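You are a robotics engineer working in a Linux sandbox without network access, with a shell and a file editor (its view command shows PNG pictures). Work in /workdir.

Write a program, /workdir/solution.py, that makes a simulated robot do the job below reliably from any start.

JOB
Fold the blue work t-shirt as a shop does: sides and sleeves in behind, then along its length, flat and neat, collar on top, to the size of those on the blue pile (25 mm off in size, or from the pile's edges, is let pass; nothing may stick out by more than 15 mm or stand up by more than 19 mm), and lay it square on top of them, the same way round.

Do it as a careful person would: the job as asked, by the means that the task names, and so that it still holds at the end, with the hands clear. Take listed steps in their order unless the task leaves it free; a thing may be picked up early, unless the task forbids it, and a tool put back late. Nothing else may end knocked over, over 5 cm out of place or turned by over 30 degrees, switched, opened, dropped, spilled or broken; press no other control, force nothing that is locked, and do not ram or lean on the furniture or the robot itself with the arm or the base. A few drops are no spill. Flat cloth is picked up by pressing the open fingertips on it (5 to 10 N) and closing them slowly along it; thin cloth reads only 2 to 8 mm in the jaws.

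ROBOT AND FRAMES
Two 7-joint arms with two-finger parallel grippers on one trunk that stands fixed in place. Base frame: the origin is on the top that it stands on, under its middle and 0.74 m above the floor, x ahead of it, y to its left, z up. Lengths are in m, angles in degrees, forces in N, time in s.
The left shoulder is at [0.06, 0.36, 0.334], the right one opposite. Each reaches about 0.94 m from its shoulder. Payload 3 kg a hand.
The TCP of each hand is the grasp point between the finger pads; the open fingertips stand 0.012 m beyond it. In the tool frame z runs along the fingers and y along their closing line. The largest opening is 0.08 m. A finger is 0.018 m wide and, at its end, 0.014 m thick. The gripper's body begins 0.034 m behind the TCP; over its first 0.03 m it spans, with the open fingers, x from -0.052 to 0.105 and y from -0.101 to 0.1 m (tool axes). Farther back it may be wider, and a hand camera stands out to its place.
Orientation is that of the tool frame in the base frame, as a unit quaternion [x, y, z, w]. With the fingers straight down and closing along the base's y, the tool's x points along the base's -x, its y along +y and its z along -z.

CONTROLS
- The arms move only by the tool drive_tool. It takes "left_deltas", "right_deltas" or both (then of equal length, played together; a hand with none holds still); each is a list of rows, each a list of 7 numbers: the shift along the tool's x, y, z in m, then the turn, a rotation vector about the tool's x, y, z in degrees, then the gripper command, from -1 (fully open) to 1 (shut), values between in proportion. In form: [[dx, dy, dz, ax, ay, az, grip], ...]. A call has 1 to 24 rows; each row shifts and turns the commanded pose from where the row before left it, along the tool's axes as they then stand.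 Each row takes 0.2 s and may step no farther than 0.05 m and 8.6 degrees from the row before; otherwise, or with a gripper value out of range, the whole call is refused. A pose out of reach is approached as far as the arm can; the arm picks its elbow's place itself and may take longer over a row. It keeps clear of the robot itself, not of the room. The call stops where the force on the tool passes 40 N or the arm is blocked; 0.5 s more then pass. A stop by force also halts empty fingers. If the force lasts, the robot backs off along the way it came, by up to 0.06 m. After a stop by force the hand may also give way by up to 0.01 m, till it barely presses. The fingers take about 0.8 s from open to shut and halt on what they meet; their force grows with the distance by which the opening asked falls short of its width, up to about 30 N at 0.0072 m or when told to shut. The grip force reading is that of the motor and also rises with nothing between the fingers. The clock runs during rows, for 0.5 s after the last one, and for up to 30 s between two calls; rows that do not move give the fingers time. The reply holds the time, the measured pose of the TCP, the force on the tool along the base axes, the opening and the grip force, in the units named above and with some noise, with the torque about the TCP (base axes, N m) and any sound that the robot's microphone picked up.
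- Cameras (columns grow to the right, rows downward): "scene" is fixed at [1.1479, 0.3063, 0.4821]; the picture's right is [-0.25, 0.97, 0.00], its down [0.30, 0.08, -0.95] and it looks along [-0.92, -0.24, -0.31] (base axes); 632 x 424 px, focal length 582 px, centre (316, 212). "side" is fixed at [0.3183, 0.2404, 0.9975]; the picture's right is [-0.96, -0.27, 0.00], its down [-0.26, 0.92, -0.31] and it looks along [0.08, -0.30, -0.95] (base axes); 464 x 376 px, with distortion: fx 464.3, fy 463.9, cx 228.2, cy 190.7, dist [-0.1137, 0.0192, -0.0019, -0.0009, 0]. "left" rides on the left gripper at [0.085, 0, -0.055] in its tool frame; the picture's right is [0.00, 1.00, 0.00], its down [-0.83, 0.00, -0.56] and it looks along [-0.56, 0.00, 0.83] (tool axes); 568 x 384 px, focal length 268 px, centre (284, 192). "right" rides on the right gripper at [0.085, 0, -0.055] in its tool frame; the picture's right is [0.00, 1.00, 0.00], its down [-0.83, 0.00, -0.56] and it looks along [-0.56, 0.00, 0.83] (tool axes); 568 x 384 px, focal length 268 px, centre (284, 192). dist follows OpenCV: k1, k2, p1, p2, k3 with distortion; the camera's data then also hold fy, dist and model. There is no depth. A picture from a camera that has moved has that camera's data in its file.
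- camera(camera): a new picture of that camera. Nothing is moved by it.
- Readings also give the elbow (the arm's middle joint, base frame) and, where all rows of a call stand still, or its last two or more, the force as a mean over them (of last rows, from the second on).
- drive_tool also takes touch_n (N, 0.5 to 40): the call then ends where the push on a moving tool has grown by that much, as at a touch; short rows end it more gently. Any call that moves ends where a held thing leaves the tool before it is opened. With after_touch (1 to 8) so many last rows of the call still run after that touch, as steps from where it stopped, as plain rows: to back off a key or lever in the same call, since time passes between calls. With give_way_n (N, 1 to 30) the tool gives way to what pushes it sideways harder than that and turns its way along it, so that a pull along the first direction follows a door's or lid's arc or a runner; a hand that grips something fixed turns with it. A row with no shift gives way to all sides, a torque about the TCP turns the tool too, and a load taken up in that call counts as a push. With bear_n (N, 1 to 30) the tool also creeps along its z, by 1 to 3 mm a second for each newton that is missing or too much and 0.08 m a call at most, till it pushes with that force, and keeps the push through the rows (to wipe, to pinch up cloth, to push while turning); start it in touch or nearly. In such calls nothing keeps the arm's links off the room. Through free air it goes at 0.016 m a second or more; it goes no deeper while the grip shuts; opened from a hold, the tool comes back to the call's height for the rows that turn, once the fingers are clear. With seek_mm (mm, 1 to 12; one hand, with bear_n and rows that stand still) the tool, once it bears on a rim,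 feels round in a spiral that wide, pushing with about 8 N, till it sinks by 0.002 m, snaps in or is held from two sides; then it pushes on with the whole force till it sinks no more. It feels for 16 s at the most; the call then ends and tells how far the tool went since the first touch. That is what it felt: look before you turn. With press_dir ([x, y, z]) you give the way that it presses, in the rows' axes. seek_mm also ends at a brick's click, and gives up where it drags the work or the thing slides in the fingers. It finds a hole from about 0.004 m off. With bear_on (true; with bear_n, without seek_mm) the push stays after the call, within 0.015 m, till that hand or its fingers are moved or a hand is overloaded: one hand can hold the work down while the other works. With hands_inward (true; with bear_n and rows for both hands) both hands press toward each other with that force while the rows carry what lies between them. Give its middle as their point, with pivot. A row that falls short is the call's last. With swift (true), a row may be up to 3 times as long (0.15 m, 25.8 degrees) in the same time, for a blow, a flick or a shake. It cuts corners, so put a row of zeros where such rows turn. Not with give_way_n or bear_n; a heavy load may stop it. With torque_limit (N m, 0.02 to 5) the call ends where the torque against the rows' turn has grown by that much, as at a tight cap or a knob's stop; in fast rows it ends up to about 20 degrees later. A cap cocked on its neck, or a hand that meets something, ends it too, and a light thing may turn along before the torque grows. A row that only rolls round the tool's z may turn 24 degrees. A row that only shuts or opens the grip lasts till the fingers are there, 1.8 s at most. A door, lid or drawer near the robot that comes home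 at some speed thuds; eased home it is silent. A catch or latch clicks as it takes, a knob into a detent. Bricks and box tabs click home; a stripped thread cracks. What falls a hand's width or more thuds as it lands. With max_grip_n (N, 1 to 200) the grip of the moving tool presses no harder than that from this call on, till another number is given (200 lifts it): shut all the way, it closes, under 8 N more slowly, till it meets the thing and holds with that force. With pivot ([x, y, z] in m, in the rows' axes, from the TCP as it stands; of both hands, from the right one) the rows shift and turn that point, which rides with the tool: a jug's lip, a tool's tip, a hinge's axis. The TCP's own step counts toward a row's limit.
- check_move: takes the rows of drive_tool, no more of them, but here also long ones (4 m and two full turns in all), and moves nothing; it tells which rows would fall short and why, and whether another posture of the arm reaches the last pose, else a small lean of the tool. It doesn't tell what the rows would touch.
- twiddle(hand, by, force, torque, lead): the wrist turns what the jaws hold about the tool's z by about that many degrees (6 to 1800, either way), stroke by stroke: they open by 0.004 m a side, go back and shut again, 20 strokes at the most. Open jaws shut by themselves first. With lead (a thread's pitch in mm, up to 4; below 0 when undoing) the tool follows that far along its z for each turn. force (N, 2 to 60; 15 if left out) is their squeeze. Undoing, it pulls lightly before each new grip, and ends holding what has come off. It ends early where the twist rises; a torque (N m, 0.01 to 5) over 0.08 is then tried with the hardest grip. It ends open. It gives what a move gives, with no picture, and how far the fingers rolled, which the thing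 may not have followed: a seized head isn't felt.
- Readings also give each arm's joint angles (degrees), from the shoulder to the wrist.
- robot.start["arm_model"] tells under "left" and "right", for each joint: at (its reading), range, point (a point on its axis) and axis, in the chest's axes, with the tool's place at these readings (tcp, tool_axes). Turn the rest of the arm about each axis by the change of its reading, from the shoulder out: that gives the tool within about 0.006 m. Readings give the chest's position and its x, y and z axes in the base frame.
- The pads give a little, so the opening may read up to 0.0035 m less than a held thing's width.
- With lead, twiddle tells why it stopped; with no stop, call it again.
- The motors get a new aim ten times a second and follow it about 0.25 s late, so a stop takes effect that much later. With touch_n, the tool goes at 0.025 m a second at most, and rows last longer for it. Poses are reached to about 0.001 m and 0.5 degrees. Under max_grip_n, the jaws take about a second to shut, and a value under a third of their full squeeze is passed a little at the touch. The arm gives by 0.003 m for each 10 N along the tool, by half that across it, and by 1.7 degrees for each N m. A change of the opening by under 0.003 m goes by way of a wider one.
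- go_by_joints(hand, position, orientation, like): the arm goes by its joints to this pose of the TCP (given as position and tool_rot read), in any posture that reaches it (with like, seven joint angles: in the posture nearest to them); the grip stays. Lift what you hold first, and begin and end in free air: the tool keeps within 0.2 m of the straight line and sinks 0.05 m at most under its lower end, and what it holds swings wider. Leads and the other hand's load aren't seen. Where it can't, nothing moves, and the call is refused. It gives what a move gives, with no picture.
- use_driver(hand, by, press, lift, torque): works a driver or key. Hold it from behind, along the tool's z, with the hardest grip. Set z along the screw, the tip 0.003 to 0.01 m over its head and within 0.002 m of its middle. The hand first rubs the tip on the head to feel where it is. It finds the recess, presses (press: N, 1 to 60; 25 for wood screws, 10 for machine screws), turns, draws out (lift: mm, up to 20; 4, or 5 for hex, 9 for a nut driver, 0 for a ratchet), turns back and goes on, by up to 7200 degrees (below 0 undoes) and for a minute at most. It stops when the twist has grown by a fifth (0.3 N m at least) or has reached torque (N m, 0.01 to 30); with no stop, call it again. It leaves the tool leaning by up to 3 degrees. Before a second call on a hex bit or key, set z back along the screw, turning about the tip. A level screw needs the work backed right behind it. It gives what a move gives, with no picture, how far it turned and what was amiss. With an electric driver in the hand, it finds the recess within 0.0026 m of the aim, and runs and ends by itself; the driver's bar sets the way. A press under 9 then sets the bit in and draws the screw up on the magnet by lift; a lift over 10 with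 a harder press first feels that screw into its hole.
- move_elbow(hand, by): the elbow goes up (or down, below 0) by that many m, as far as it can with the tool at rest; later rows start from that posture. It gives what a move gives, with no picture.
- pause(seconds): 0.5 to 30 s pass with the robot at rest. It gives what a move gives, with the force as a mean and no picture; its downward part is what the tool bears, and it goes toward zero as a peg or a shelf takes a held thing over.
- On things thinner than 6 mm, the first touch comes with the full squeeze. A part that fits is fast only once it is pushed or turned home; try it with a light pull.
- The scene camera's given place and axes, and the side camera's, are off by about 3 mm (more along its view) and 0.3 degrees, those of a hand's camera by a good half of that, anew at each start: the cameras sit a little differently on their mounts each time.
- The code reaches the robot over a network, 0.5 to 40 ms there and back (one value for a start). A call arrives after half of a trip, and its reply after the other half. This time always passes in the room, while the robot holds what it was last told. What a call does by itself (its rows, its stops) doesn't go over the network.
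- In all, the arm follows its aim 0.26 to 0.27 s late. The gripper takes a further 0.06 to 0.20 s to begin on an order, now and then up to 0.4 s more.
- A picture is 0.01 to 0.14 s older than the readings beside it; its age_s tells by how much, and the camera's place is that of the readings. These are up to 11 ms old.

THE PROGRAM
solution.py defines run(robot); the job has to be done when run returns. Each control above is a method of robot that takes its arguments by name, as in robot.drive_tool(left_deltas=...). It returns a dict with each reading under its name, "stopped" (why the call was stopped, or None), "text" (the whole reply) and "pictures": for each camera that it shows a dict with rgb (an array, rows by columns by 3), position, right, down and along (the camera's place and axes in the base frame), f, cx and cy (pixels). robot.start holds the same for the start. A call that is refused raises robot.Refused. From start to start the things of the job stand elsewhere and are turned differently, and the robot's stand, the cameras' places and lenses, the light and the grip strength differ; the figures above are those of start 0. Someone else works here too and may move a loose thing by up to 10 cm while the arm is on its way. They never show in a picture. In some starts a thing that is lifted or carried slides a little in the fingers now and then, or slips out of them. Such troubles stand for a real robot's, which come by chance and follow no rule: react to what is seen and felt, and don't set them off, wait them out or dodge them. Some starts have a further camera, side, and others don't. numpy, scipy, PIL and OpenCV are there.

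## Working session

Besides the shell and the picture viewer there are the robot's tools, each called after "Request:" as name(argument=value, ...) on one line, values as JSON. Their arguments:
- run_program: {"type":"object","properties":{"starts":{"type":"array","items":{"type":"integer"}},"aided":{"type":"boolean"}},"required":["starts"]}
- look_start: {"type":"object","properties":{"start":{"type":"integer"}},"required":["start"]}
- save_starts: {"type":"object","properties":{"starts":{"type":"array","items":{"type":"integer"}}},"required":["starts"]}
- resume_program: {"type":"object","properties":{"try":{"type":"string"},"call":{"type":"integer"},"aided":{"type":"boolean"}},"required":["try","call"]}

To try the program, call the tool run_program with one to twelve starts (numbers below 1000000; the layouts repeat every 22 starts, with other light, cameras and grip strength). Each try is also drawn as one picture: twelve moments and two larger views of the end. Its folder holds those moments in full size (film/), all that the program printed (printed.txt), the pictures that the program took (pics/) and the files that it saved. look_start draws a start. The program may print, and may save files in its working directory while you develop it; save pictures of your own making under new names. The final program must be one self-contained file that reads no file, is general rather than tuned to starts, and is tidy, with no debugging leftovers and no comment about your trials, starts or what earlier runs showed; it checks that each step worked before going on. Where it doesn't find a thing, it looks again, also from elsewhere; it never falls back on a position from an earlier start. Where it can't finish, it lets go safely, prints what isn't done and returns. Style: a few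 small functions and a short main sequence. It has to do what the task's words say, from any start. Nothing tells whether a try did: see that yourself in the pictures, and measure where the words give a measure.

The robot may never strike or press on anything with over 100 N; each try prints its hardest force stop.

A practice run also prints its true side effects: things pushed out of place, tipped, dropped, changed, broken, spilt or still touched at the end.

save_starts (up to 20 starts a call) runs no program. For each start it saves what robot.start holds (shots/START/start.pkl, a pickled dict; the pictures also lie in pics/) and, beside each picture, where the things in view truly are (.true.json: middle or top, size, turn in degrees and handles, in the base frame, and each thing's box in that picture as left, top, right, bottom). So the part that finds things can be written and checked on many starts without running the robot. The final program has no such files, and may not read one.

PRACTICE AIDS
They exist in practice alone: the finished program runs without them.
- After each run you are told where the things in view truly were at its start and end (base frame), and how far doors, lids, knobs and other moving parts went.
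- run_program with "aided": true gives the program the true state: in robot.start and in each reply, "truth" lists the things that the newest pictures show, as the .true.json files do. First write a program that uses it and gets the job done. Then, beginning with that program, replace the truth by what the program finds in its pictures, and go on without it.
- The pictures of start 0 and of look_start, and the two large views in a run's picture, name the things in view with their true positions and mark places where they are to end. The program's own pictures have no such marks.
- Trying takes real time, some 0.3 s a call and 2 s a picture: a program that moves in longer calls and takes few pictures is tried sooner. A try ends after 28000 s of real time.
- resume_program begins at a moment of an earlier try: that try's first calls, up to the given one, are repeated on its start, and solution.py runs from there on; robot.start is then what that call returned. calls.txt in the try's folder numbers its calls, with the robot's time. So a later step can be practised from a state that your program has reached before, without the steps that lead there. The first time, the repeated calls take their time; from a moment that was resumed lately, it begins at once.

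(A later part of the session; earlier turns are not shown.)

```bash
cd /workdir; for d in runs/026_*; do echo "== $d $(head -1 $d/log.txt)"; grep -E "EXC|!|REFUSED" $d/log.txt | cut -c1-260; done; sed -n '/fold_sides/,$p' runs/026_start0/log.txt | cut -c1-250; cat pick.py hm.py
```

```text
== runs/026_start0 {'e_gap': 0.06, 'e_in': 0.015}
== runs/026_start1 {'e_gap': 0.05, 'e_in': 0.008, 's_rel': 'follow', 'm_rel': 'comb', 'e_rel': 'comb', 'm_first': 0.02}
[72] fold_length:504 go_by_joints REFUSED it found no way there; nothing moved
EXC Refused('it found no way there; nothing moved') ['guarded:49', 'job:21', 'run:542', 'fold_length:504', 'swing_to:181', '<lambda>:30', 'call:19', 'call:67', '_answer:53']
== runs/026_start10 {'e_gap': 0.06, 'e_in': 0.002, 'h_collar': 0.265, 'm_swing': 15, 'm_rel': 'comb', 'e_rel': 'comb', 'e_swing': 10, 'e_z': 0.085, 'm_in': 0.024}
EXC Trouble('the cloth has no edge where it should') ['guarded:49', 'job:21', 'run:543', 'lay_on_pile:516', 'edge:240']
== runs/026_start11 {'e_gap': 0.06, 'e_in': 0.015, 'T': 2, 'm_gap': 0.08, 'm_rel': 'open', 'e_side': 0.02, 'e_force': 9, 'yc': -0.1}
[72] fold_length:504 go_by_joints REFUSED it found no way there; nothing moved
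EXC Refused('it found no way there; nothing moved') ['guarded:49', 'job:21', 'run:542', 'fold_length:504', 'swing_to:181', '<lambda>:30', 'call:19', 'call:67', '_answer:53']
== runs/026_start16 {'e_gap': 0.05, 'e_in': 0.008, 'hem_off': 0.12, 'm_force': 9, 'e_rel': 'comb', 'e_side': 0.02, 'e_low': 0.025, 'm_in': 0.024}
EXC Trouble('the cloth has no edge where it should') ['guarded:49', 'job:21', 'run:543', 'lay_on_pile:516', 'edge:240']
== runs/026_start2 {'e_gap': 0.08, 'e_in': 0.025, 'hem_gap': 0.08, 'hem_in': 0.04, 'e_rel': 'comb', 'e_z': 0.16, 'm_first': 0.06}
    ! left hand out of reach, approached as far as the arm can: row 2 (row 2: the arm would meet the other arm; short by 0.011 m and 0.0
== runs/026_start3 {'e_gap': 0.06, 'e_in': 0.002, 'h_collar': 0.265, 'h_hem': 0.255, 'm_rel': 'comb', 'e_z': 0.085}
== runs/026_start4 {'e_gap': 0.05, 'e_in': 0.008, 's_rel': 'follow', 'm_swing': 15, 'e_swing': 10, 'm_up': 0.0, 'm_first': 0.06}
EXC Trouble('the cloth has no edge where it should') ['guarded:49', 'job:21', 'run:543', 'lay_on_pile:516', 'edge:240']
== runs/026_start6 {'e_gap': 0.06, 'e_in': 0.015, 'h_collar': 0.285, 'm_rel': 'comb', 'e_rel': 'comb', 'e_low': 0.025, 'yc': -0.1}
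[72] fold_length:504 go_by_joints REFUSED it found no way there; nothing moved
EXC Refused('it found no way there; nothing moved') ['guarded:49', 'job:21', 'run:542', 'fold_length:504', 'swing_to:181', '<lambda>:30', 'call:19', 'call:67', '_answer:53']
== runs/026_start7 {'e_gap': 0.06, 'e_in': 0.002, 'hem_gap': 0.08, 'hem_in': 0.04, 'h_hem': 0.27, 'e_rel': 'comb', 'e_side': 0.04, 'm_up': 0.0}
[72] fold_length:504 go_by_joints REFUSED it found no way there; nothing moved
EXC Refused('it found no way there; nothing moved') ['guarded:49', 'job:21', 'run:542', 'fold_length:504', 'swing_to:181', '<lambda>:30', 'call:19', 'call:67', '_answer:53']
== runs/026_start8 {'e_gap': 0.08, 'e_in': 0.025, 'T': 2, 'm_rel': 'comb', 'm_gap': 0.08, 'e_side': 0.04, 'm_first': 0.06}
== runs/026_start9 {'e_gap': 0.05, 'e_in': 0.008, 'hem_in': 0.028, 'm_up': 0.03, 'e_rel': 'open', 'e_z': 0.16, 's_rel': 'follow'}
    ! left hand out of reach, approached as far as the arm can: row 9 (row 9: the arm would meet the other arm; short by 0.013 m and 0.0
[74] fold_length:504 go_by_joints REFUSED it found no way there; nothing moved
EXC Refused('it found no way there; nothing moved') ['guarded:49', 'job:21', 'run:542', 'fold_length:504', 'swing_to:181', '<lambda>:30', 'call:19', 'call:67', '_answer:53']
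[39 767s 88.2] fold_sides:444  l[0.501,0.141,0.537] F w4.5 q[20,-8,5,96,3,96,25] r[0.502,-0.419,0.54] F w5.0 q[11,-16,-15,104,-4,97,-183]
  pic 6 scene fold_sides:444 (0.552, '')
[41 788s 90.0] fold_sides:445  l[0.502,0.157,0.538] F[-1,-4,0] w4.6 q[19,-9,4,97,3,96,23] r[0.501,-0.436,0.54] F[0,4,0] w3.9 q[11,-16,-17,104,-5,97,-186]
  pic 7 scene fold_sides:445 (0.553, '')
[43 826s 92.9] fold_sides:447  l[0.216,0.156,0.261] F[0,-4,0] w4.6 q[25,-22,9,154,26,90,22] r[0.214,-0.44,0.276] F[0,4,-1] w3.9 q[4,-36,-18,160,-16,101,-183]
  pic 8 scene fold_sides:447 (0.287, '')
[45 874s 96.2] fold_sides:448  l[0.469,0.157,0.02] F[0,-4,0] w4.6 q[25,25,1,143,-3,12,28] r[0.484,-0.436,0.023] F[0,4,4] w3.9 q[-2,23,-6,148,12,10,-199]
  pic 9 scene fold_sides:448 (0.034, '')
[47 903s 97.9] fold_sides:450  l[0.469,0.223,0.019] F w11.9 q[17,23,1,148,-3,9,21] r[0.484,-0.483,0.022] F w12.2 q[-16,24,0,146,0,11,-196]
  pic 10 scene fold_sides:450 (0.033, '')
[49 922s 101.2] fold_sides:453  l[0.458,-0.1,0.422] F w60.3 q[28,29,18,67,16,109,49] r[0.55,-0.451,0.199] F w60.0 q[-18,3,7,137,0,40,-190]
  pic 11 scene fold_sides:453 (0.039, '')
  pic 12 left fold_length:485 (0.039, [[0.546, -0.35, 0.008], [0.543, 0.239, 0.002], [0.199, 0.227, 0.014], [0.272, -0.413, 0.01]])
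[52 926s 102.6] fold_length:485  l[0.46,0.001,0.42] F w60.3 q[20,15,16,86,16,107,38]
  pic 13 scene fold_length:485 (0.039, '')
  pic 14 left fold_length:485 (0.039, [[0.546, -0.35, 0.008], [0.543, 0.239, 0.002], [0.199, 0.227, 0.014], [0.272, -0.413, 0.01]])
    box [ 0.385 -0.086] 96.189 0.665 0.303
[55 933s 106.9] fold_length:492 J l[0.261,-0.062,0.15] F w60.3 q[56,5,8,144,-1,31,-115]
[56 940s 110.1] fold_length:493  l[0.261,-0.061,0.041] F w60.3 q[62,22,2,142,-4,16,-113] r[0.473,-0.037,0.04] F w60.0 q[15,31,21,128,-16,29,-132]
  pic 15 scene fold_length:493 (0.039, '')
[58 959s 111.2] fold_length:494  l[0.261,-0.061,0.019] F w60.3 q[62,26,2,141,-4,13,-112] r[0.475,-0.038,0.02] F w59.5 q[16,34,19,127,-18,26,-132]
  pic 16 scene fold_length:494 (0.039, '')
[60 1019s 114.0] fold_length:494  l[0.261,-0.062,0.017] F[0,1,7] w6.8 q[62,26,2,141,-4,12,-112] r[0.475,-0.037,0.019] F[0,-1,6] w8.4 q[16,34,19,127,-18,26,-131]
  pic 17 scene fold_length:494 (0.04, '')
[62 1096s 116.9] fold_length:498  l[0.262,-0.33,0.303] F w6.4 q[50,22,25,104,17,30,-122] r[0.476,-0.309,0.304] F w8.4 q[-15,-9,21,130,5,78,-177]
  pic 18 scene fold_length:498 (0.323, '')
[64 1170s 120.1] fold_length:499  l[0.262,-0.045,0.033] F w6.4 q[58,22,4,144,-8,13,-111] r[0.477,-0.019,0.035] F w8.4 q[15,33,22,124,-18,30,-130]
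  pic 19 scene fold_length:499 (0.05, '')
[66 1193s 121.4] let_go:468  l[0.263,-0.027,0.034] F w36.5 q[58,21,3,147,-6,12,-113] r[0.477,-0.0,0.035] F w36.6 q[17,35,22,122,-19,30,-128]
  pic 20 scene let_go:468 (0.04, '')
[68 1209s 122.9] let_go:469  l[0.263,-0.015,0.093] F w36.5 q[53,9,8,151,-2,20,-117] r[0.477,0.01,0.095] F w36.6 q[14,28,27,123,-15,37,-130]
  pic 21 scene let_go:469 (0.041, '')
[70 1212s 126.3] fold_length:502  l[0.359,0.028,0.252] F w80.3 q[44,-11,4,144,1,48,-103] r[0.62,-0.499,0.18] F w60.4 q[-26,17,12,121,-5,43,-191]
  pic 22 scene fold_length:502 (0.041, '')
[72 1216s 130.6] fold_length:504 J l[0.46,-0.161,0.419] F w80.3 q[43,44,1,42,26,118,52]
  pic 23 left see_packet:479 (0.041, [[0.562, -0.293, 0.011], [0.51, 0.007, 0.026], [0.228, -0.029, 0.014], [0.245, -0.361, 0.006]])
[74 1218s 132.0] see_packet:479  l[0.461,-0.061,0.422] F w80.3 q[40,22,-2,75,22,110,40]
  pic 24 left see_packet:479 (0.041, [[0.562, -0.293, 0.011], [0.51, 0.007, 0.026], [0.228, -0.029, 0.014], [0.245, -0.361, 0.006]])
    box [ 0.379 -0.186] 98.404 0.367 0.32
[76 1221s 135.5] see_pile:281 J l[0.494,0.719,0.479] F w80.3 q[-31,23,-2,65,-19,120,-38]
  pic 25 left see_pile:282
    box [0.363 0.747] 92.642 0.353 0.277
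    GOAL 180 [0.379 0.224] 90
[78 1223s 138.0] push:326 J l[0.354,0.972,0.15] F w80.3 q[-63,35,-1,96,1,49,28]
[79 1225s 140.5] push:327  l[0.354,0.974,0.016] F w80.3 q[-63,49,-2,93,2,38,27]
[80 1231s 145.6] push:328  l[0.368,0.681,0.017] F w80.2 q[-44,25,-2,145,2,10,44]
[81 1240s 150.8] push:328  l[0.379,0.45,0.017] F w80.3 q[-15,18,2,164,12,-2,65]
[82 1242s 152.3] push:329  l[0.379,0.448,0.152] F w80.3 q[-8,-16,-9,168,-6,28,79]
[83 1245s 155.3] see_pile:281 J l[0.509,0.224,0.48] F w80.3 q[11,7,2,87,8,120,15]
  pic 26 left see_pile:282
    box [0.379 0.234] 91.726 0.352 0.276
[85 1249s 157.6] lay_on_pile:512  l[0.46,-0.065,0.421] F w80.3 q[28,23,14,74,18,108,44]
  pic 27 scene lay_on_pile:512 (0.041, '')
  pic 28 left see_packet:479 (0.041, [[0.562, -0.293, 0.011], [0.51, 0.007, 0.026], [0.228, -0.029, 0.014], [0.245, -0.361, 0.006]])
    box [ 0.376 -0.185] 98.389 0.366 0.321
[88 1257s 163.0] lay_on_pile:520 J l[0.582,0.07,0.15] F w80.3 q[25,24,4,113,1,47,-152]
[89 1261s 166.1] lay_on_pile:521 J r[0.228,-0.084,0.15] F w60.4 q[58,-17,0,170,0,28,-121]
[90 1265s 168.0] lay_on_pile:522  l[0.481,-0.01,0.048] F w60.0 q[34,31,6,121,0,31,-140] r[0.229,-0.083,0.052] F w60.4 q[58,8,0,168,1,4,-122]
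  pic 29 scene lay_on_pile:522 (0.041, '')
[92 1299s 169.4] lay_on_pile:523  l[0.482,-0.01,0.026] F w60.0 q[34,34,6,120,-1,30,-140] r[0.23,-0.082,0.024] F w60.4 q[58,15,1,166,1,-2,-122]
  pic 30 scene lay_on_pile:523 (0.04, '')
[94 1433s 175.5] lay_on_pile:523  l[0.482,-0.01,0.021] F[1,0,6] w7.9 q[34,35,6,120,-1,29,-140] r[0.23,-0.082,0.018] F[0,0,5] w4.1 q[58,17,1,166,0,-3,-122]
  pic 31 scene lay_on_pile:523 (0.04, '')
[96 1495s 179.9] lay_on_pile:528  l[0.503,0.396,0.068] F w7.8 q[7,21,-10,133,3,46,-186] r[0.244,0.352,0.067] F w3.8 q[69,51,6,84,8,41,-113]
  pic 32 scene lay_on_pile:528 (0.09, '')
[98 1510s 181.2] let_go:468  l[0.504,0.414,0.068] F w35.9 q[9,22,-15,133,5,46,-190] r[0.244,0.37,0.066] F w35.8 q[69,54,6,78,7,44,-112]
  pic 33 scene let_go:468 (0.087, '')
[100 1531s 183.3] let_go:469  l[0.503,0.426,0.127] F w35.9 q[30,16,-38,133,9,54,-194] r[0.243,0.381,0.128] F w36.1 q[70,50,7,76,6,50,-110]
  pic 34 scene let_go:469 (0.09, '')
[102 1536s 186.1] lay_on_pile:530  l[0.6,0.551,0.251] F w80.1 q[25,13,-46,119,12,53,-178] r[0.28,0.14,0.399] F w79.6 q[72,-7,3,122,-37,62,-88]
  pic 35 scene lay_on_pile:530 (0.09, '')
  pic 36 right lay_on_pile:532 (0.09, [[0.556, 0.122, 0.038], [0.526, 0.424, 0.053], [0.244, 0.393, 0.042], [0.225, 0.091, 0.033]]) ([0.382, 0.267, 0.029], -180.0) ([0.385, 0.227, 0.009], -180.0)
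[105 1539s 187.4] lay_on_pile:532  r[0.28,0.04,0.399] F w79.6 q[74,-24,-3,139,-39,60,-90]
  pic 37 scene lay_on_pile:532 (0.09, '')
  pic 38 right lay_on_pile:532 (0.09, [[0.556, 0.122, 0.038], [0.526, 0.424, 0.053], [0.244, 0.393, 0.042], [0.225, 0.091, 0.033]]) ([0.382, 0.267, 0.029], -180.0) ([0.385, 0.227, 0.009], -180.0)
    box [0.381 0.247] 90.335 0.363 0.315
[108 1542s 190.5] run:545 J r[0.5,-0.4,0.3] F w79.6 q[-4,-16,-1,141,0,55,-185]
    GOAL 0 [0.39  0.733] 90
[109 1546s 194.7] push:326 J l[0.377,0.014,0.15] F w80.1 q[51,9,-1,135,-12,47,-31]
[110 1548s 196.4] push:327  l[0.379,0.016,0.016] F w80.1 q[50,28,-2,133,-17,30,-26]
[111 1648s 201.3] push:328  l[0.38,0.296,0.018] F[0,-3,0] w80.1 q[37,18,-26,160,-42,9,-36]
[112 1752s 206.1] push:328  l[0.387,0.501,0.019] F w80.1 q[14,24,-40,157,-57,-3,-55]
[113 1754s 207.6] push:329  l[0.385,0.501,0.15] F w80.1 q[10,-14,-36,164,-48,29,-73]
[114 1758s 211.4] see_pile:281 J l[0.52,0.72,0.48] F w80.1 q[-29,30,-3,54,-19,124,-39]
  pic 39 left see_pile:282
    box [0.394 0.732] 88.674 0.381 0.33
    GOAL 90 [0.178 0.8  ] 55
[116 1762s 213.7] push:326 J l[0.602,0.667,0.15] F w80.1 q[-27,32,-1,99,-7,62,-25]
[117 1765s 215.6] push:327  l[0.602,0.668,0.017] F w80.1 q[-27,46,-1,97,-8,50,-24]
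[118 1832s 218.9] push:328  l[0.43,0.634,0.016] F w80.1 q[-29,27,-6,136,-20,26,-34]
[119 1908s 222.3] push:328  l[0.314,0.633,0.017] F w80.1 q[-29,20,-18,153,-40,12,-42]
[120 1921s 223.8] push:329  l[0.314,0.633,0.149] F w80.1 q[-31,-7,-14,158,-28,35,-56]
[121 1924s 226.2] see_pile:281 J l[0.32,0.72,0.481] F w80.1 q[-37,-6,-5,104,-24,108,-44]
  pic 40 left see_pile:282
    box [0.217 0.797] 50.271 0.384 0.325
    GOAL -90 [0.308 0.598] 10.7
[123 1928s 229.3] push:326 J l[0.117,1.0,0.15] F w80.1 q[-86,33,-2,98,15,59,44]
[124 1937s 231.0] push:327  l[0.118,1.0,0.016] F w80.1 q[-86,47,-1,96,16,47,41]
[125 2022s 235.3] push:328  l[0.274,0.9,0.016] F w80.1 q[-74,40,4,110,12,40,38]
[126 2080s 239.4] push:328  l[0.362,0.818,0.016] F w80.1 q[-66,36,8,117,7,38,35]
[127 2084s 241.0] push:329  l[0.362,0.818,0.151] F w80.1 q[-68,20,10,119,8,52,36]
[128 2086s 243.2] see_pile:281 J l[0.438,0.598,0.48] F w80.1 q[-28,0,3,96,-15,115,-28]
  pic 41 left see_pile:282
    box [0.293 0.63 ] 8.298 0.381 0.323
    GOAL -90 [0.308 0.598] 8.3
[130 2089s 245.5] push:326 J l[0.213,0.826,0.15] F w80.1 q[-74,13,0,130,8,51,19]
[131 2091s 247.2] push:327  l[0.215,0.825,0.017] F w80.1 q[-74,30,2,128,9,34,17]
[132 2114s 249.6] push:328  l[0.227,0.795,0.017] F w80.1 q[-72,28,2,133,11,32,18]
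[133 2122s 251.1] push:329  l[0.228,0.795,0.15] F w80.1 q[-70,9,0,134,8,49,22]
[134 2125s 253.5] see_pile:281 J l[0.438,0.598,0.48] F w80.1 q[-44,0,20,96,-15,115,-28]
  pic 42 left see_pile:282
    box [0.295 0.628] 8.876 0.38 0.322
    GOAL -90 [0.308 0.598] 8.9
[136 2128s 255.8] push:326 J l[0.22,0.824,0.15] F w80.1 q[-71,13,-2,129,8,51,20]
[137 2130s 257.6] push:327  l[0.221,0.825,0.016] F w80.1 q[-73,31,1,127,10,35,18]
[138 2155s 259.9] push:328  l[0.235,0.794,0.017] F w80.1 q[-71,28,2,133,11,32,19]
[139 2164s 261.4] push:329  l[0.233,0.793,0.151] F w80.1 q[-69,9,-1,135,9,48,22]
[140 2167s 263.9] see_pile:281 J l[0.438,0.598,0.48] F w80.1 q[-44,0,19,96,-15,115,-27]
  pic 43 left see_pile:282
    box [0.296 0.625] 9.047 0.381 0.32
[142 2170s 265.3]   l[0.438,0.639,0.42] F w80.1 q[-45,3,16,101,-17,107,-29]
  pic 44 left  (0.087, [[0.485, 0.51, 0.053], [0.411, 0.788, 0.042], [0.11, 0.757, 0.034], [0.19, 0.442, 0.036]]) ([0.308, 0.63, 0.029], 99.0) ([0.272, 0.618, 0.009], 100.0)
[144 2172s 266.6]   l[0.439,0.537,0.42] F w80.1 q[-40,-5,20,109,-10,107,-20]
  pic 45 left  (0.087, [[0.485, 0.51, 0.053], [0.411, 0.788, 0.042], [0.11, 0.757, 0.034], [0.19, 0.442, 0.036]]) ([0.308, 0.63, 0.029], 99.0) ([0.272, 0.618, 0.009], 100.0)
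"""pick.py RUN 'start:idx,start:idx,...' z x0 x1 y0 y1 res cols  (top views)   or  pick.py RUN list raw cols w"""
import sys,cv2,numpy as np,vis,ms
run=sys.argv[1]; L=[tuple(map(int,a.split(':'))) for a in sys.argv[2].split(',')]
if sys.argv[3]=='raw':
    ms.tile([(f'{s} #{i}',cv2.imread(ms.pics(ms.tries(run,[s])[0])[i])) for s,i in L],int(sys.argv[4]),int(sys.argv[5])); sys.exit()
z=float(sys.argv[3]); b=[float(a) for a in sys.argv[4:]]; ims=[]
for s,i in L:
    im=vis.top(vis.load(ms.pics(ms.tries(run,[s])[0])[i]),z,b[0:2],b[2:4],b[4]); im=(255*(im/255.)**0.7).astype('u1')
    cv2.putText(im,f'{s} #{i}',(30,32),0,.6,(0,0,255),2); ims.append(im)
c=int(b[5])
while len(ims)%c: ims.append(0*ims[0])
cv2.imwrite('pics/s.png',np.vstack([np.hstack(ims[i:i+c]) for i in range(0,len(ims),c)]))
"""hm.py RUN 'start:idx,...' x0 x1 y0 y1 res cols : plane-sweep height maps from pictures idx, idx+1"""
import sys,cv2,numpy as np,vis,ms
from scipy import ndimage as ndi
from see import blueness
def height(A,B,xr,yr,res,zs=np.arange(-0.01,0.09,0.002)):
    C=[];T=[]
    def prep(p):
        g=np.log(p['rgb'].astype('f4').sum(2)+10); g=cv2.GaussianBlur(g,(0,0),0.8)-cv2.GaussianBlur(g,(0,0),3.5); return dict(p,rgb=np.dstack([g,g,g]))
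    a,b=prep(A),prep(B)
    for z in zs:
        u=vis.top(a,z,xr,yr,res,False)[...,0]; v=vis.top(b,z,xr,yr,res,False)[...,0]; s=0.006/res; f=lambda x:cv2.GaussianBlur(x,(0,0),s)
        C.append(1-f(u*v)/np.sqrt(f(u*u)*f(v*v)+1e-12)); T.append(vis.top(A,z,xr,yr,res,False))
    C=np.array(C); S=np.zeros_like(C)
    for ax in (1,2):
        for d in (1,-1):
            c=np.moveaxis(C,ax,0)[::d]; L=np.zeros_like(c); L[0]=c[0]
                p=L[i-1]; m=p.min(0); q=np.minimum(p,np.minimum(np.r_[p[1:],p[-1:]],np.r_[p[:1],p[:-1]])+0.25); L[i]=c[i]+np.minimum(q,m+3.5)-m
            S+=np.moveaxis(L[::d],0,ax)
    k=S.argmin(0); return ndi.gaussian_filter(zs[k],1),np.take_along_axis(np.array(T),k[None,...,None],0)[0]
if __name__=='__main__':
    run=sys.argv[1]; L=[tuple(map(int,a.split(':'))) for a in sys.argv[2].split(',')]; b=[float(a) for a in sys.argv[3:]]; ims=[]
    for s,i in L:
        P=ms.pics(ms.tries(run,[s])[0]); H,T=height(vis.load(P[i]),vis.load(P[i+1]),b[0:2],b[2:4],b[4])
        m=ndi.binary_fill_holes(blueness(T[...,::-1])>0.13); im=cv2.applyColorMap(np.clip(H/0.06*255,0,255).astype('u1'),cv2.COLORMAP_TURBO); im[~m]=255
        g=T.astype('f4').mean(2); g=np.clip(g/ (np.median(g[m])+1),0.5,1.3); im=np.where(m[...,None],np.clip(im*g[...,None]**1.5,0,255),im).astype('u1')
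        vis.drawgrid(im,b[0:2],b[2:4],b[4]); e=ndi.binary_erosion(m,iterations=4)
        cv2.putText(im,f'{s} #{i} med {np.median(H[e])*1e3:.0f} p90 {np.percentile(H[e],90)*1e3:.0f} max {np.percentile(H[e],99.7)*1e3:.0f}',(30,30),0,.5,(0,0,0),1); ims.append(im)
    c=int(b[5])
    while len(ims)%c: ims.append(0*ims[0])
    out=np.vstack([np.hstack(ims[i:i+c]) for i in range(0,len(ims),c)]); bar=cv2.applyColorMap(np.tile(np.linspace(0,255,600).astype('u1'),(16,1)),cv2.COLORMAP_TURBO); out[-16:,:600]=bar
    for k in range(6): cv2.putText(out,str(k*10),(k*100,out.shape[0]-3),0,.45,(255,255,255),1)
    cv2.imwrite('pics/s.png',out)
```

View /workdir/runs/026_start0/film.png

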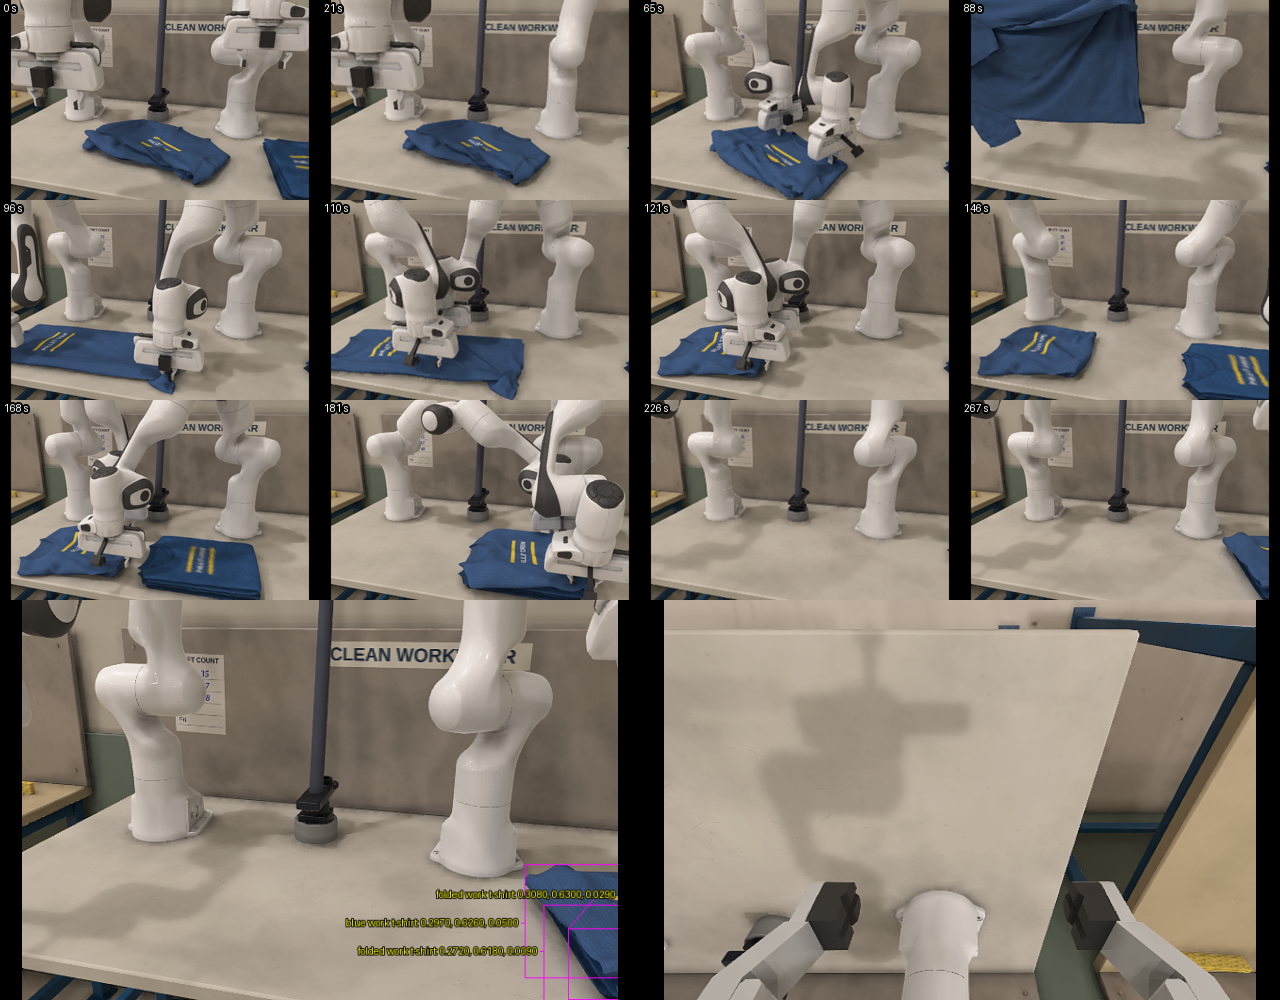

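```bash
cd /workdir; for s in 0 1 2 3 4 6 7 8 9 10 11 16; do echo -n "$s: "; grep -E "pic .* (left|right) " runs/026_start$s/log.txt | awk '{printf "%s(%s) ", $2, $4}'; echo; done | cut -c1-330; python3 pick.py 026 '0:12,1:12,2:12,3:12,4:12,6:12,7:12,8:12,9:12,10:12,11:12,16:12' 0.008 0.14 0.60 -0.52 0.32 0.0014 3
```

```text
0: 0(see_pile:282) 1(see_pile:282) 2(see_pile:282) 3(slide_out:369) 4(slide_out:369) 5(take_hem:418) 12(fold_length:485) 14(fold_length:485) 23(see_packet:479) 24(see_packet:479) 25(see_pile:282) 26(see_pile:282) 28(see_packet:479) 36(lay_on_pile:532) 38(lay_on_pile:532) 39(see_pile:282) 40(see_pile:282) 41(see_pile:282) 42(see_
1: 0(see_pile:282) 1(see_pile:282) 2(see_pile:282) 3(slide_out:369) 4(slide_out:369) 5(take_hem:418) 12(fold_length:485) 14(fold_length:485) 
2: 0(see_pile:282) 1(see_pile:282) 2(see_pile:282) 3(slide_out:369) 4(slide_out:369) 5(take_hem:418) 12(fold_length:485) 14(fold_length:485) 23(see_packet:479) 24(see_packet:479) 25(see_pile:282) 26(see_pile:282) 28(see_packet:479) 37(lay_on_pile:532) 39(lay_on_pile:532) 40(see_pile:282) 41(see_pile:282) 42(see_pile:282) 43(see_
3: 0(see_pile:282) 1(see_pile:282) 2(see_pile:282) 3(slide_out:369) 4(slide_out:369) 5(take_hem:418) 12(fold_length:485) 14(fold_length:485) 23(see_packet:479) 24(see_packet:479) 25(see_pile:282) 26(see_pile:282) 28(see_packet:479) 36(lay_on_pile:532) 38(lay_on_pile:532) 39(see_pile:282) 40(see_pile:282) 41(see_pile:282) 42(see_
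4: 0(see_pile:282) 1(see_pile:282) 2(see_pile:282) 3(slide_out:369) 4(slide_out:369) 5(take_hem:418) 12(fold_length:485) 14(fold_length:485) 23(see_packet:479) 24(see_packet:479) 25(see_pile:282) 26(see_pile:282) 28(see_packet:479) 
6: 0(see_pile:282) 1(see_pile:282) 2(see_pile:282) 3(slide_out:369) 4(slide_out:369) 5(take_hem:418) 12(fold_length:485) 14(fold_length:485) 
7: 0(see_pile:282) 1(see_pile:282) 2(see_pile:282) 3(slide_out:369) 4(slide_out:369) 5(take_hem:418) 12(fold_length:485) 14(fold_length:485) 
8: 0(see_pile:282) 1(see_pile:282) 2(see_pile:282) 3(slide_out:369) 4(slide_out:369) 5(take_hem:418) 12(fold_length:485) 14(fold_length:485) 23(see_packet:479) 24(see_packet:479) 25(see_pile:282) 26(see_pile:282) 28(see_packet:479) 36(lay_on_pile:532) 38(lay_on_pile:532) 39(see_pile:282) 40(see_pile:282) 41(see_pile:282) 42(see_
9: 0(see_pile:282) 1(see_pile:282) 2(see_pile:282) 3(slide_out:369) 4(slide_out:369) 5(take_hem:418) 12(fold_length:485) 14(fold_length:485) 
10: 0(see_pile:282) 1(see_pile:282) 2(see_pile:282) 3(slide_out:369) 4(slide_out:369) 5(take_hem:418) 12(fold_length:485) 14(fold_length:485) 23(see_packet:479) 24(see_packet:479) 25(see_pile:282) 26(see_pile:282) 28(see_packet:479) 
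11: 0(see_pile:282) 1(see_pile:282) 2(see_pile:282) 3(slide_out:369) 4(slide_out:369) 5(take_hem:418) 12(fold_length:485) 14(fold_length:485) 
16: 0(see_pile:282) 1(see_pile:282) 2(see_pile:282) 3(slide_out:369) 4(slide_out:369) 5(take_hem:418) 12(fold_length:485) 14(fold_length:485) 23(see_packet:479) 24(see_packet:479) 25(see_pile:282) 26(see_pile:282) 28(see_packet:479) 
```

View /workdir/pics/s.png

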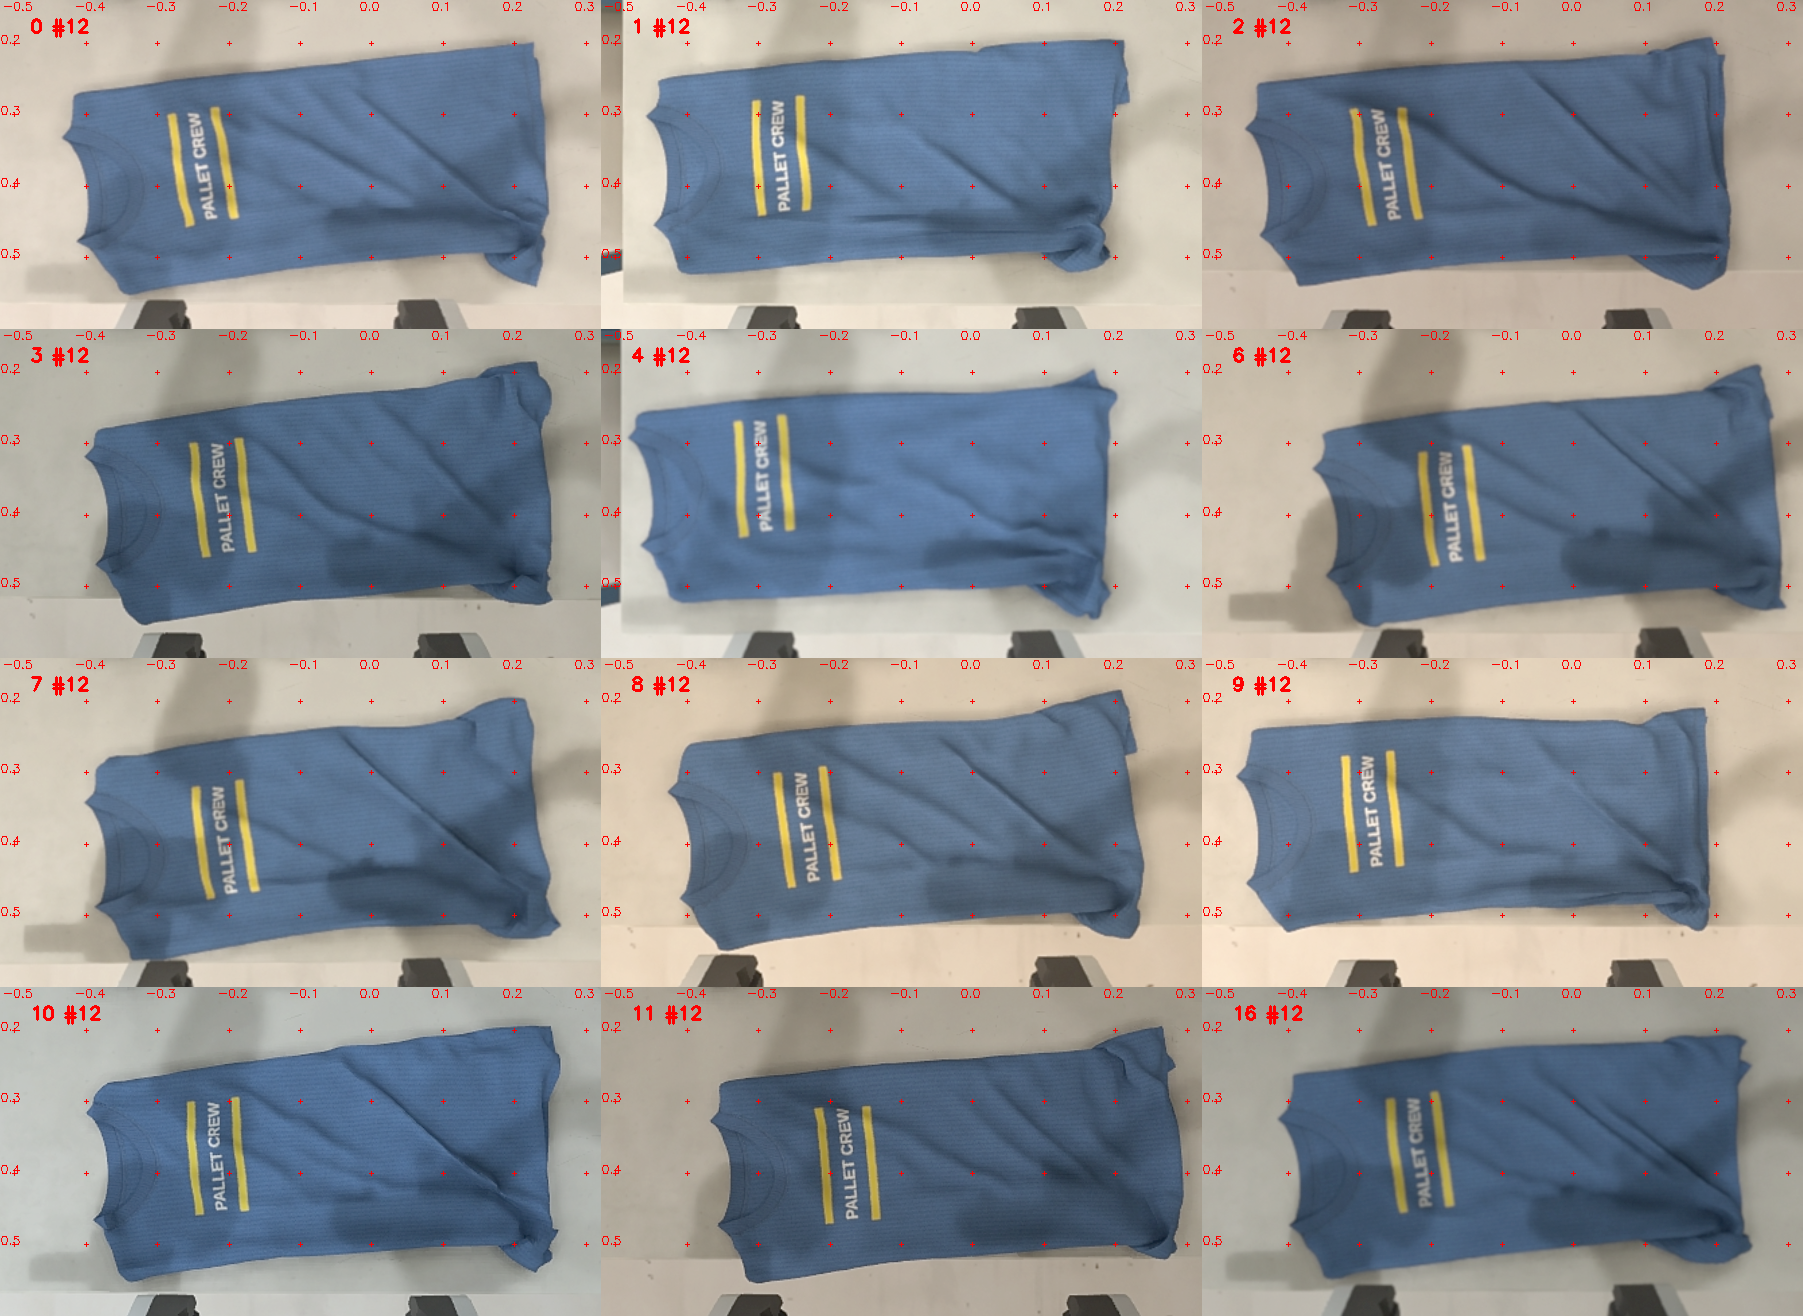

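```bash
cd /workdir; python3 pick.py 026 '0:23,2:23,3:23,4:23,8:23,10:23,16:23' 0.015 0.16 0.62 -0.44 0.08 0.0012 4; cp pics/s.png pics/a.png; python3 hm.py 026 '0:23,2:23,3:23,4:23,8:23,10:23,16:23' 0.16 0.62 -0.44 0.08 0.0012 4; cp pics/s.png pics/b.png; python3 -c "
import cv2,numpy as np
cv2.imwrite('pics/s.png',np.vstack([cv2.imread('pics/a.png'),cv2.imread('pics/b.png')]))"
```

```text
(no output)
```

View /workdir/pics/s.png

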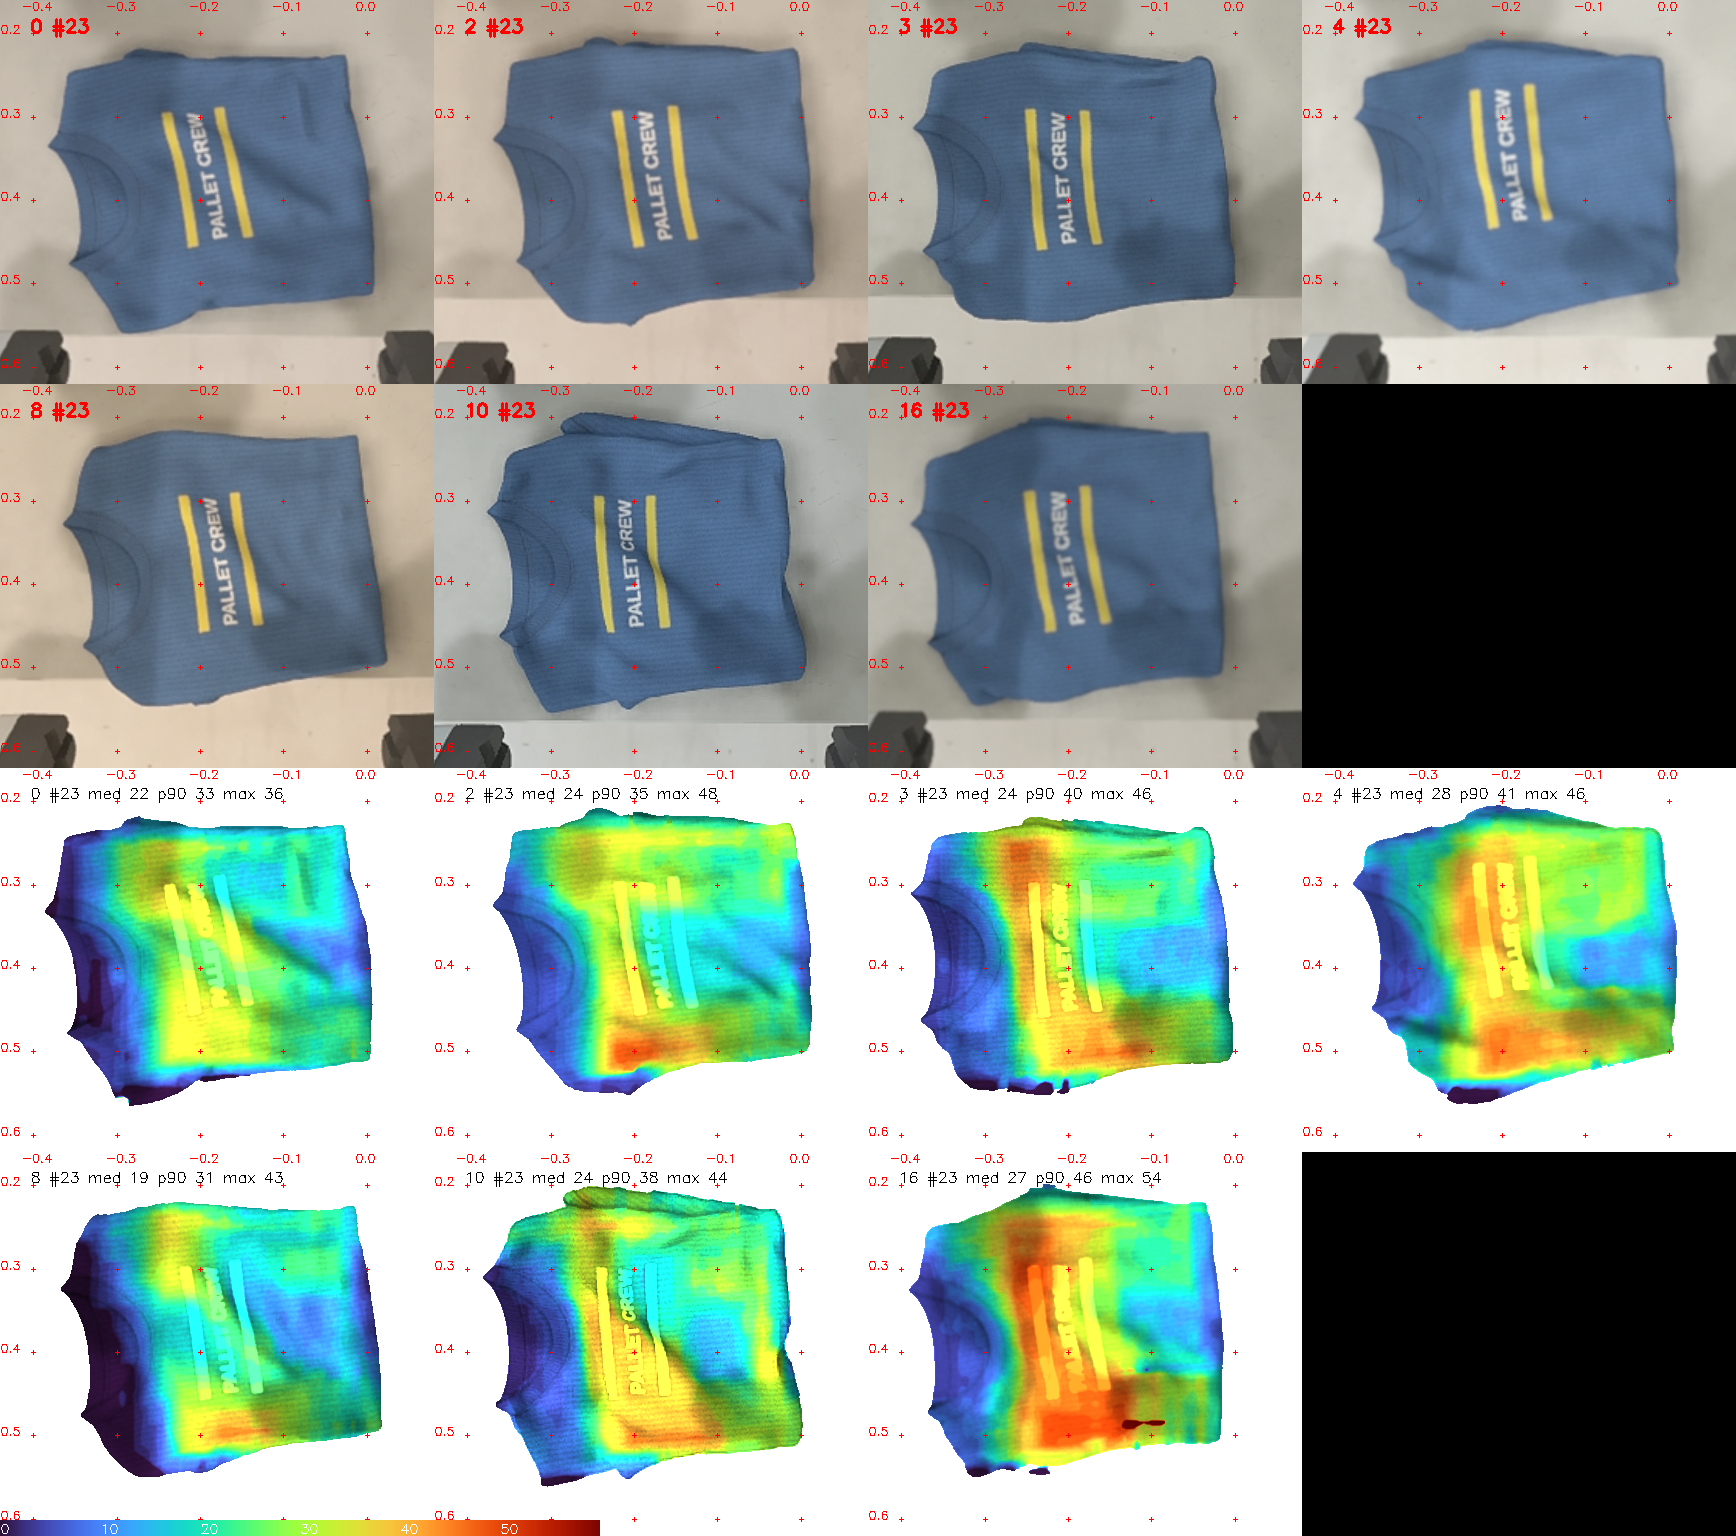

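```bash
cd /workdir; python3 pick.py 026 '0:18,1:18,2:18,3:18,4:18,6:18,7:18,8:18,9:18,10:18,11:18,16:18' raw 3 632
```

```text
(no output)
```

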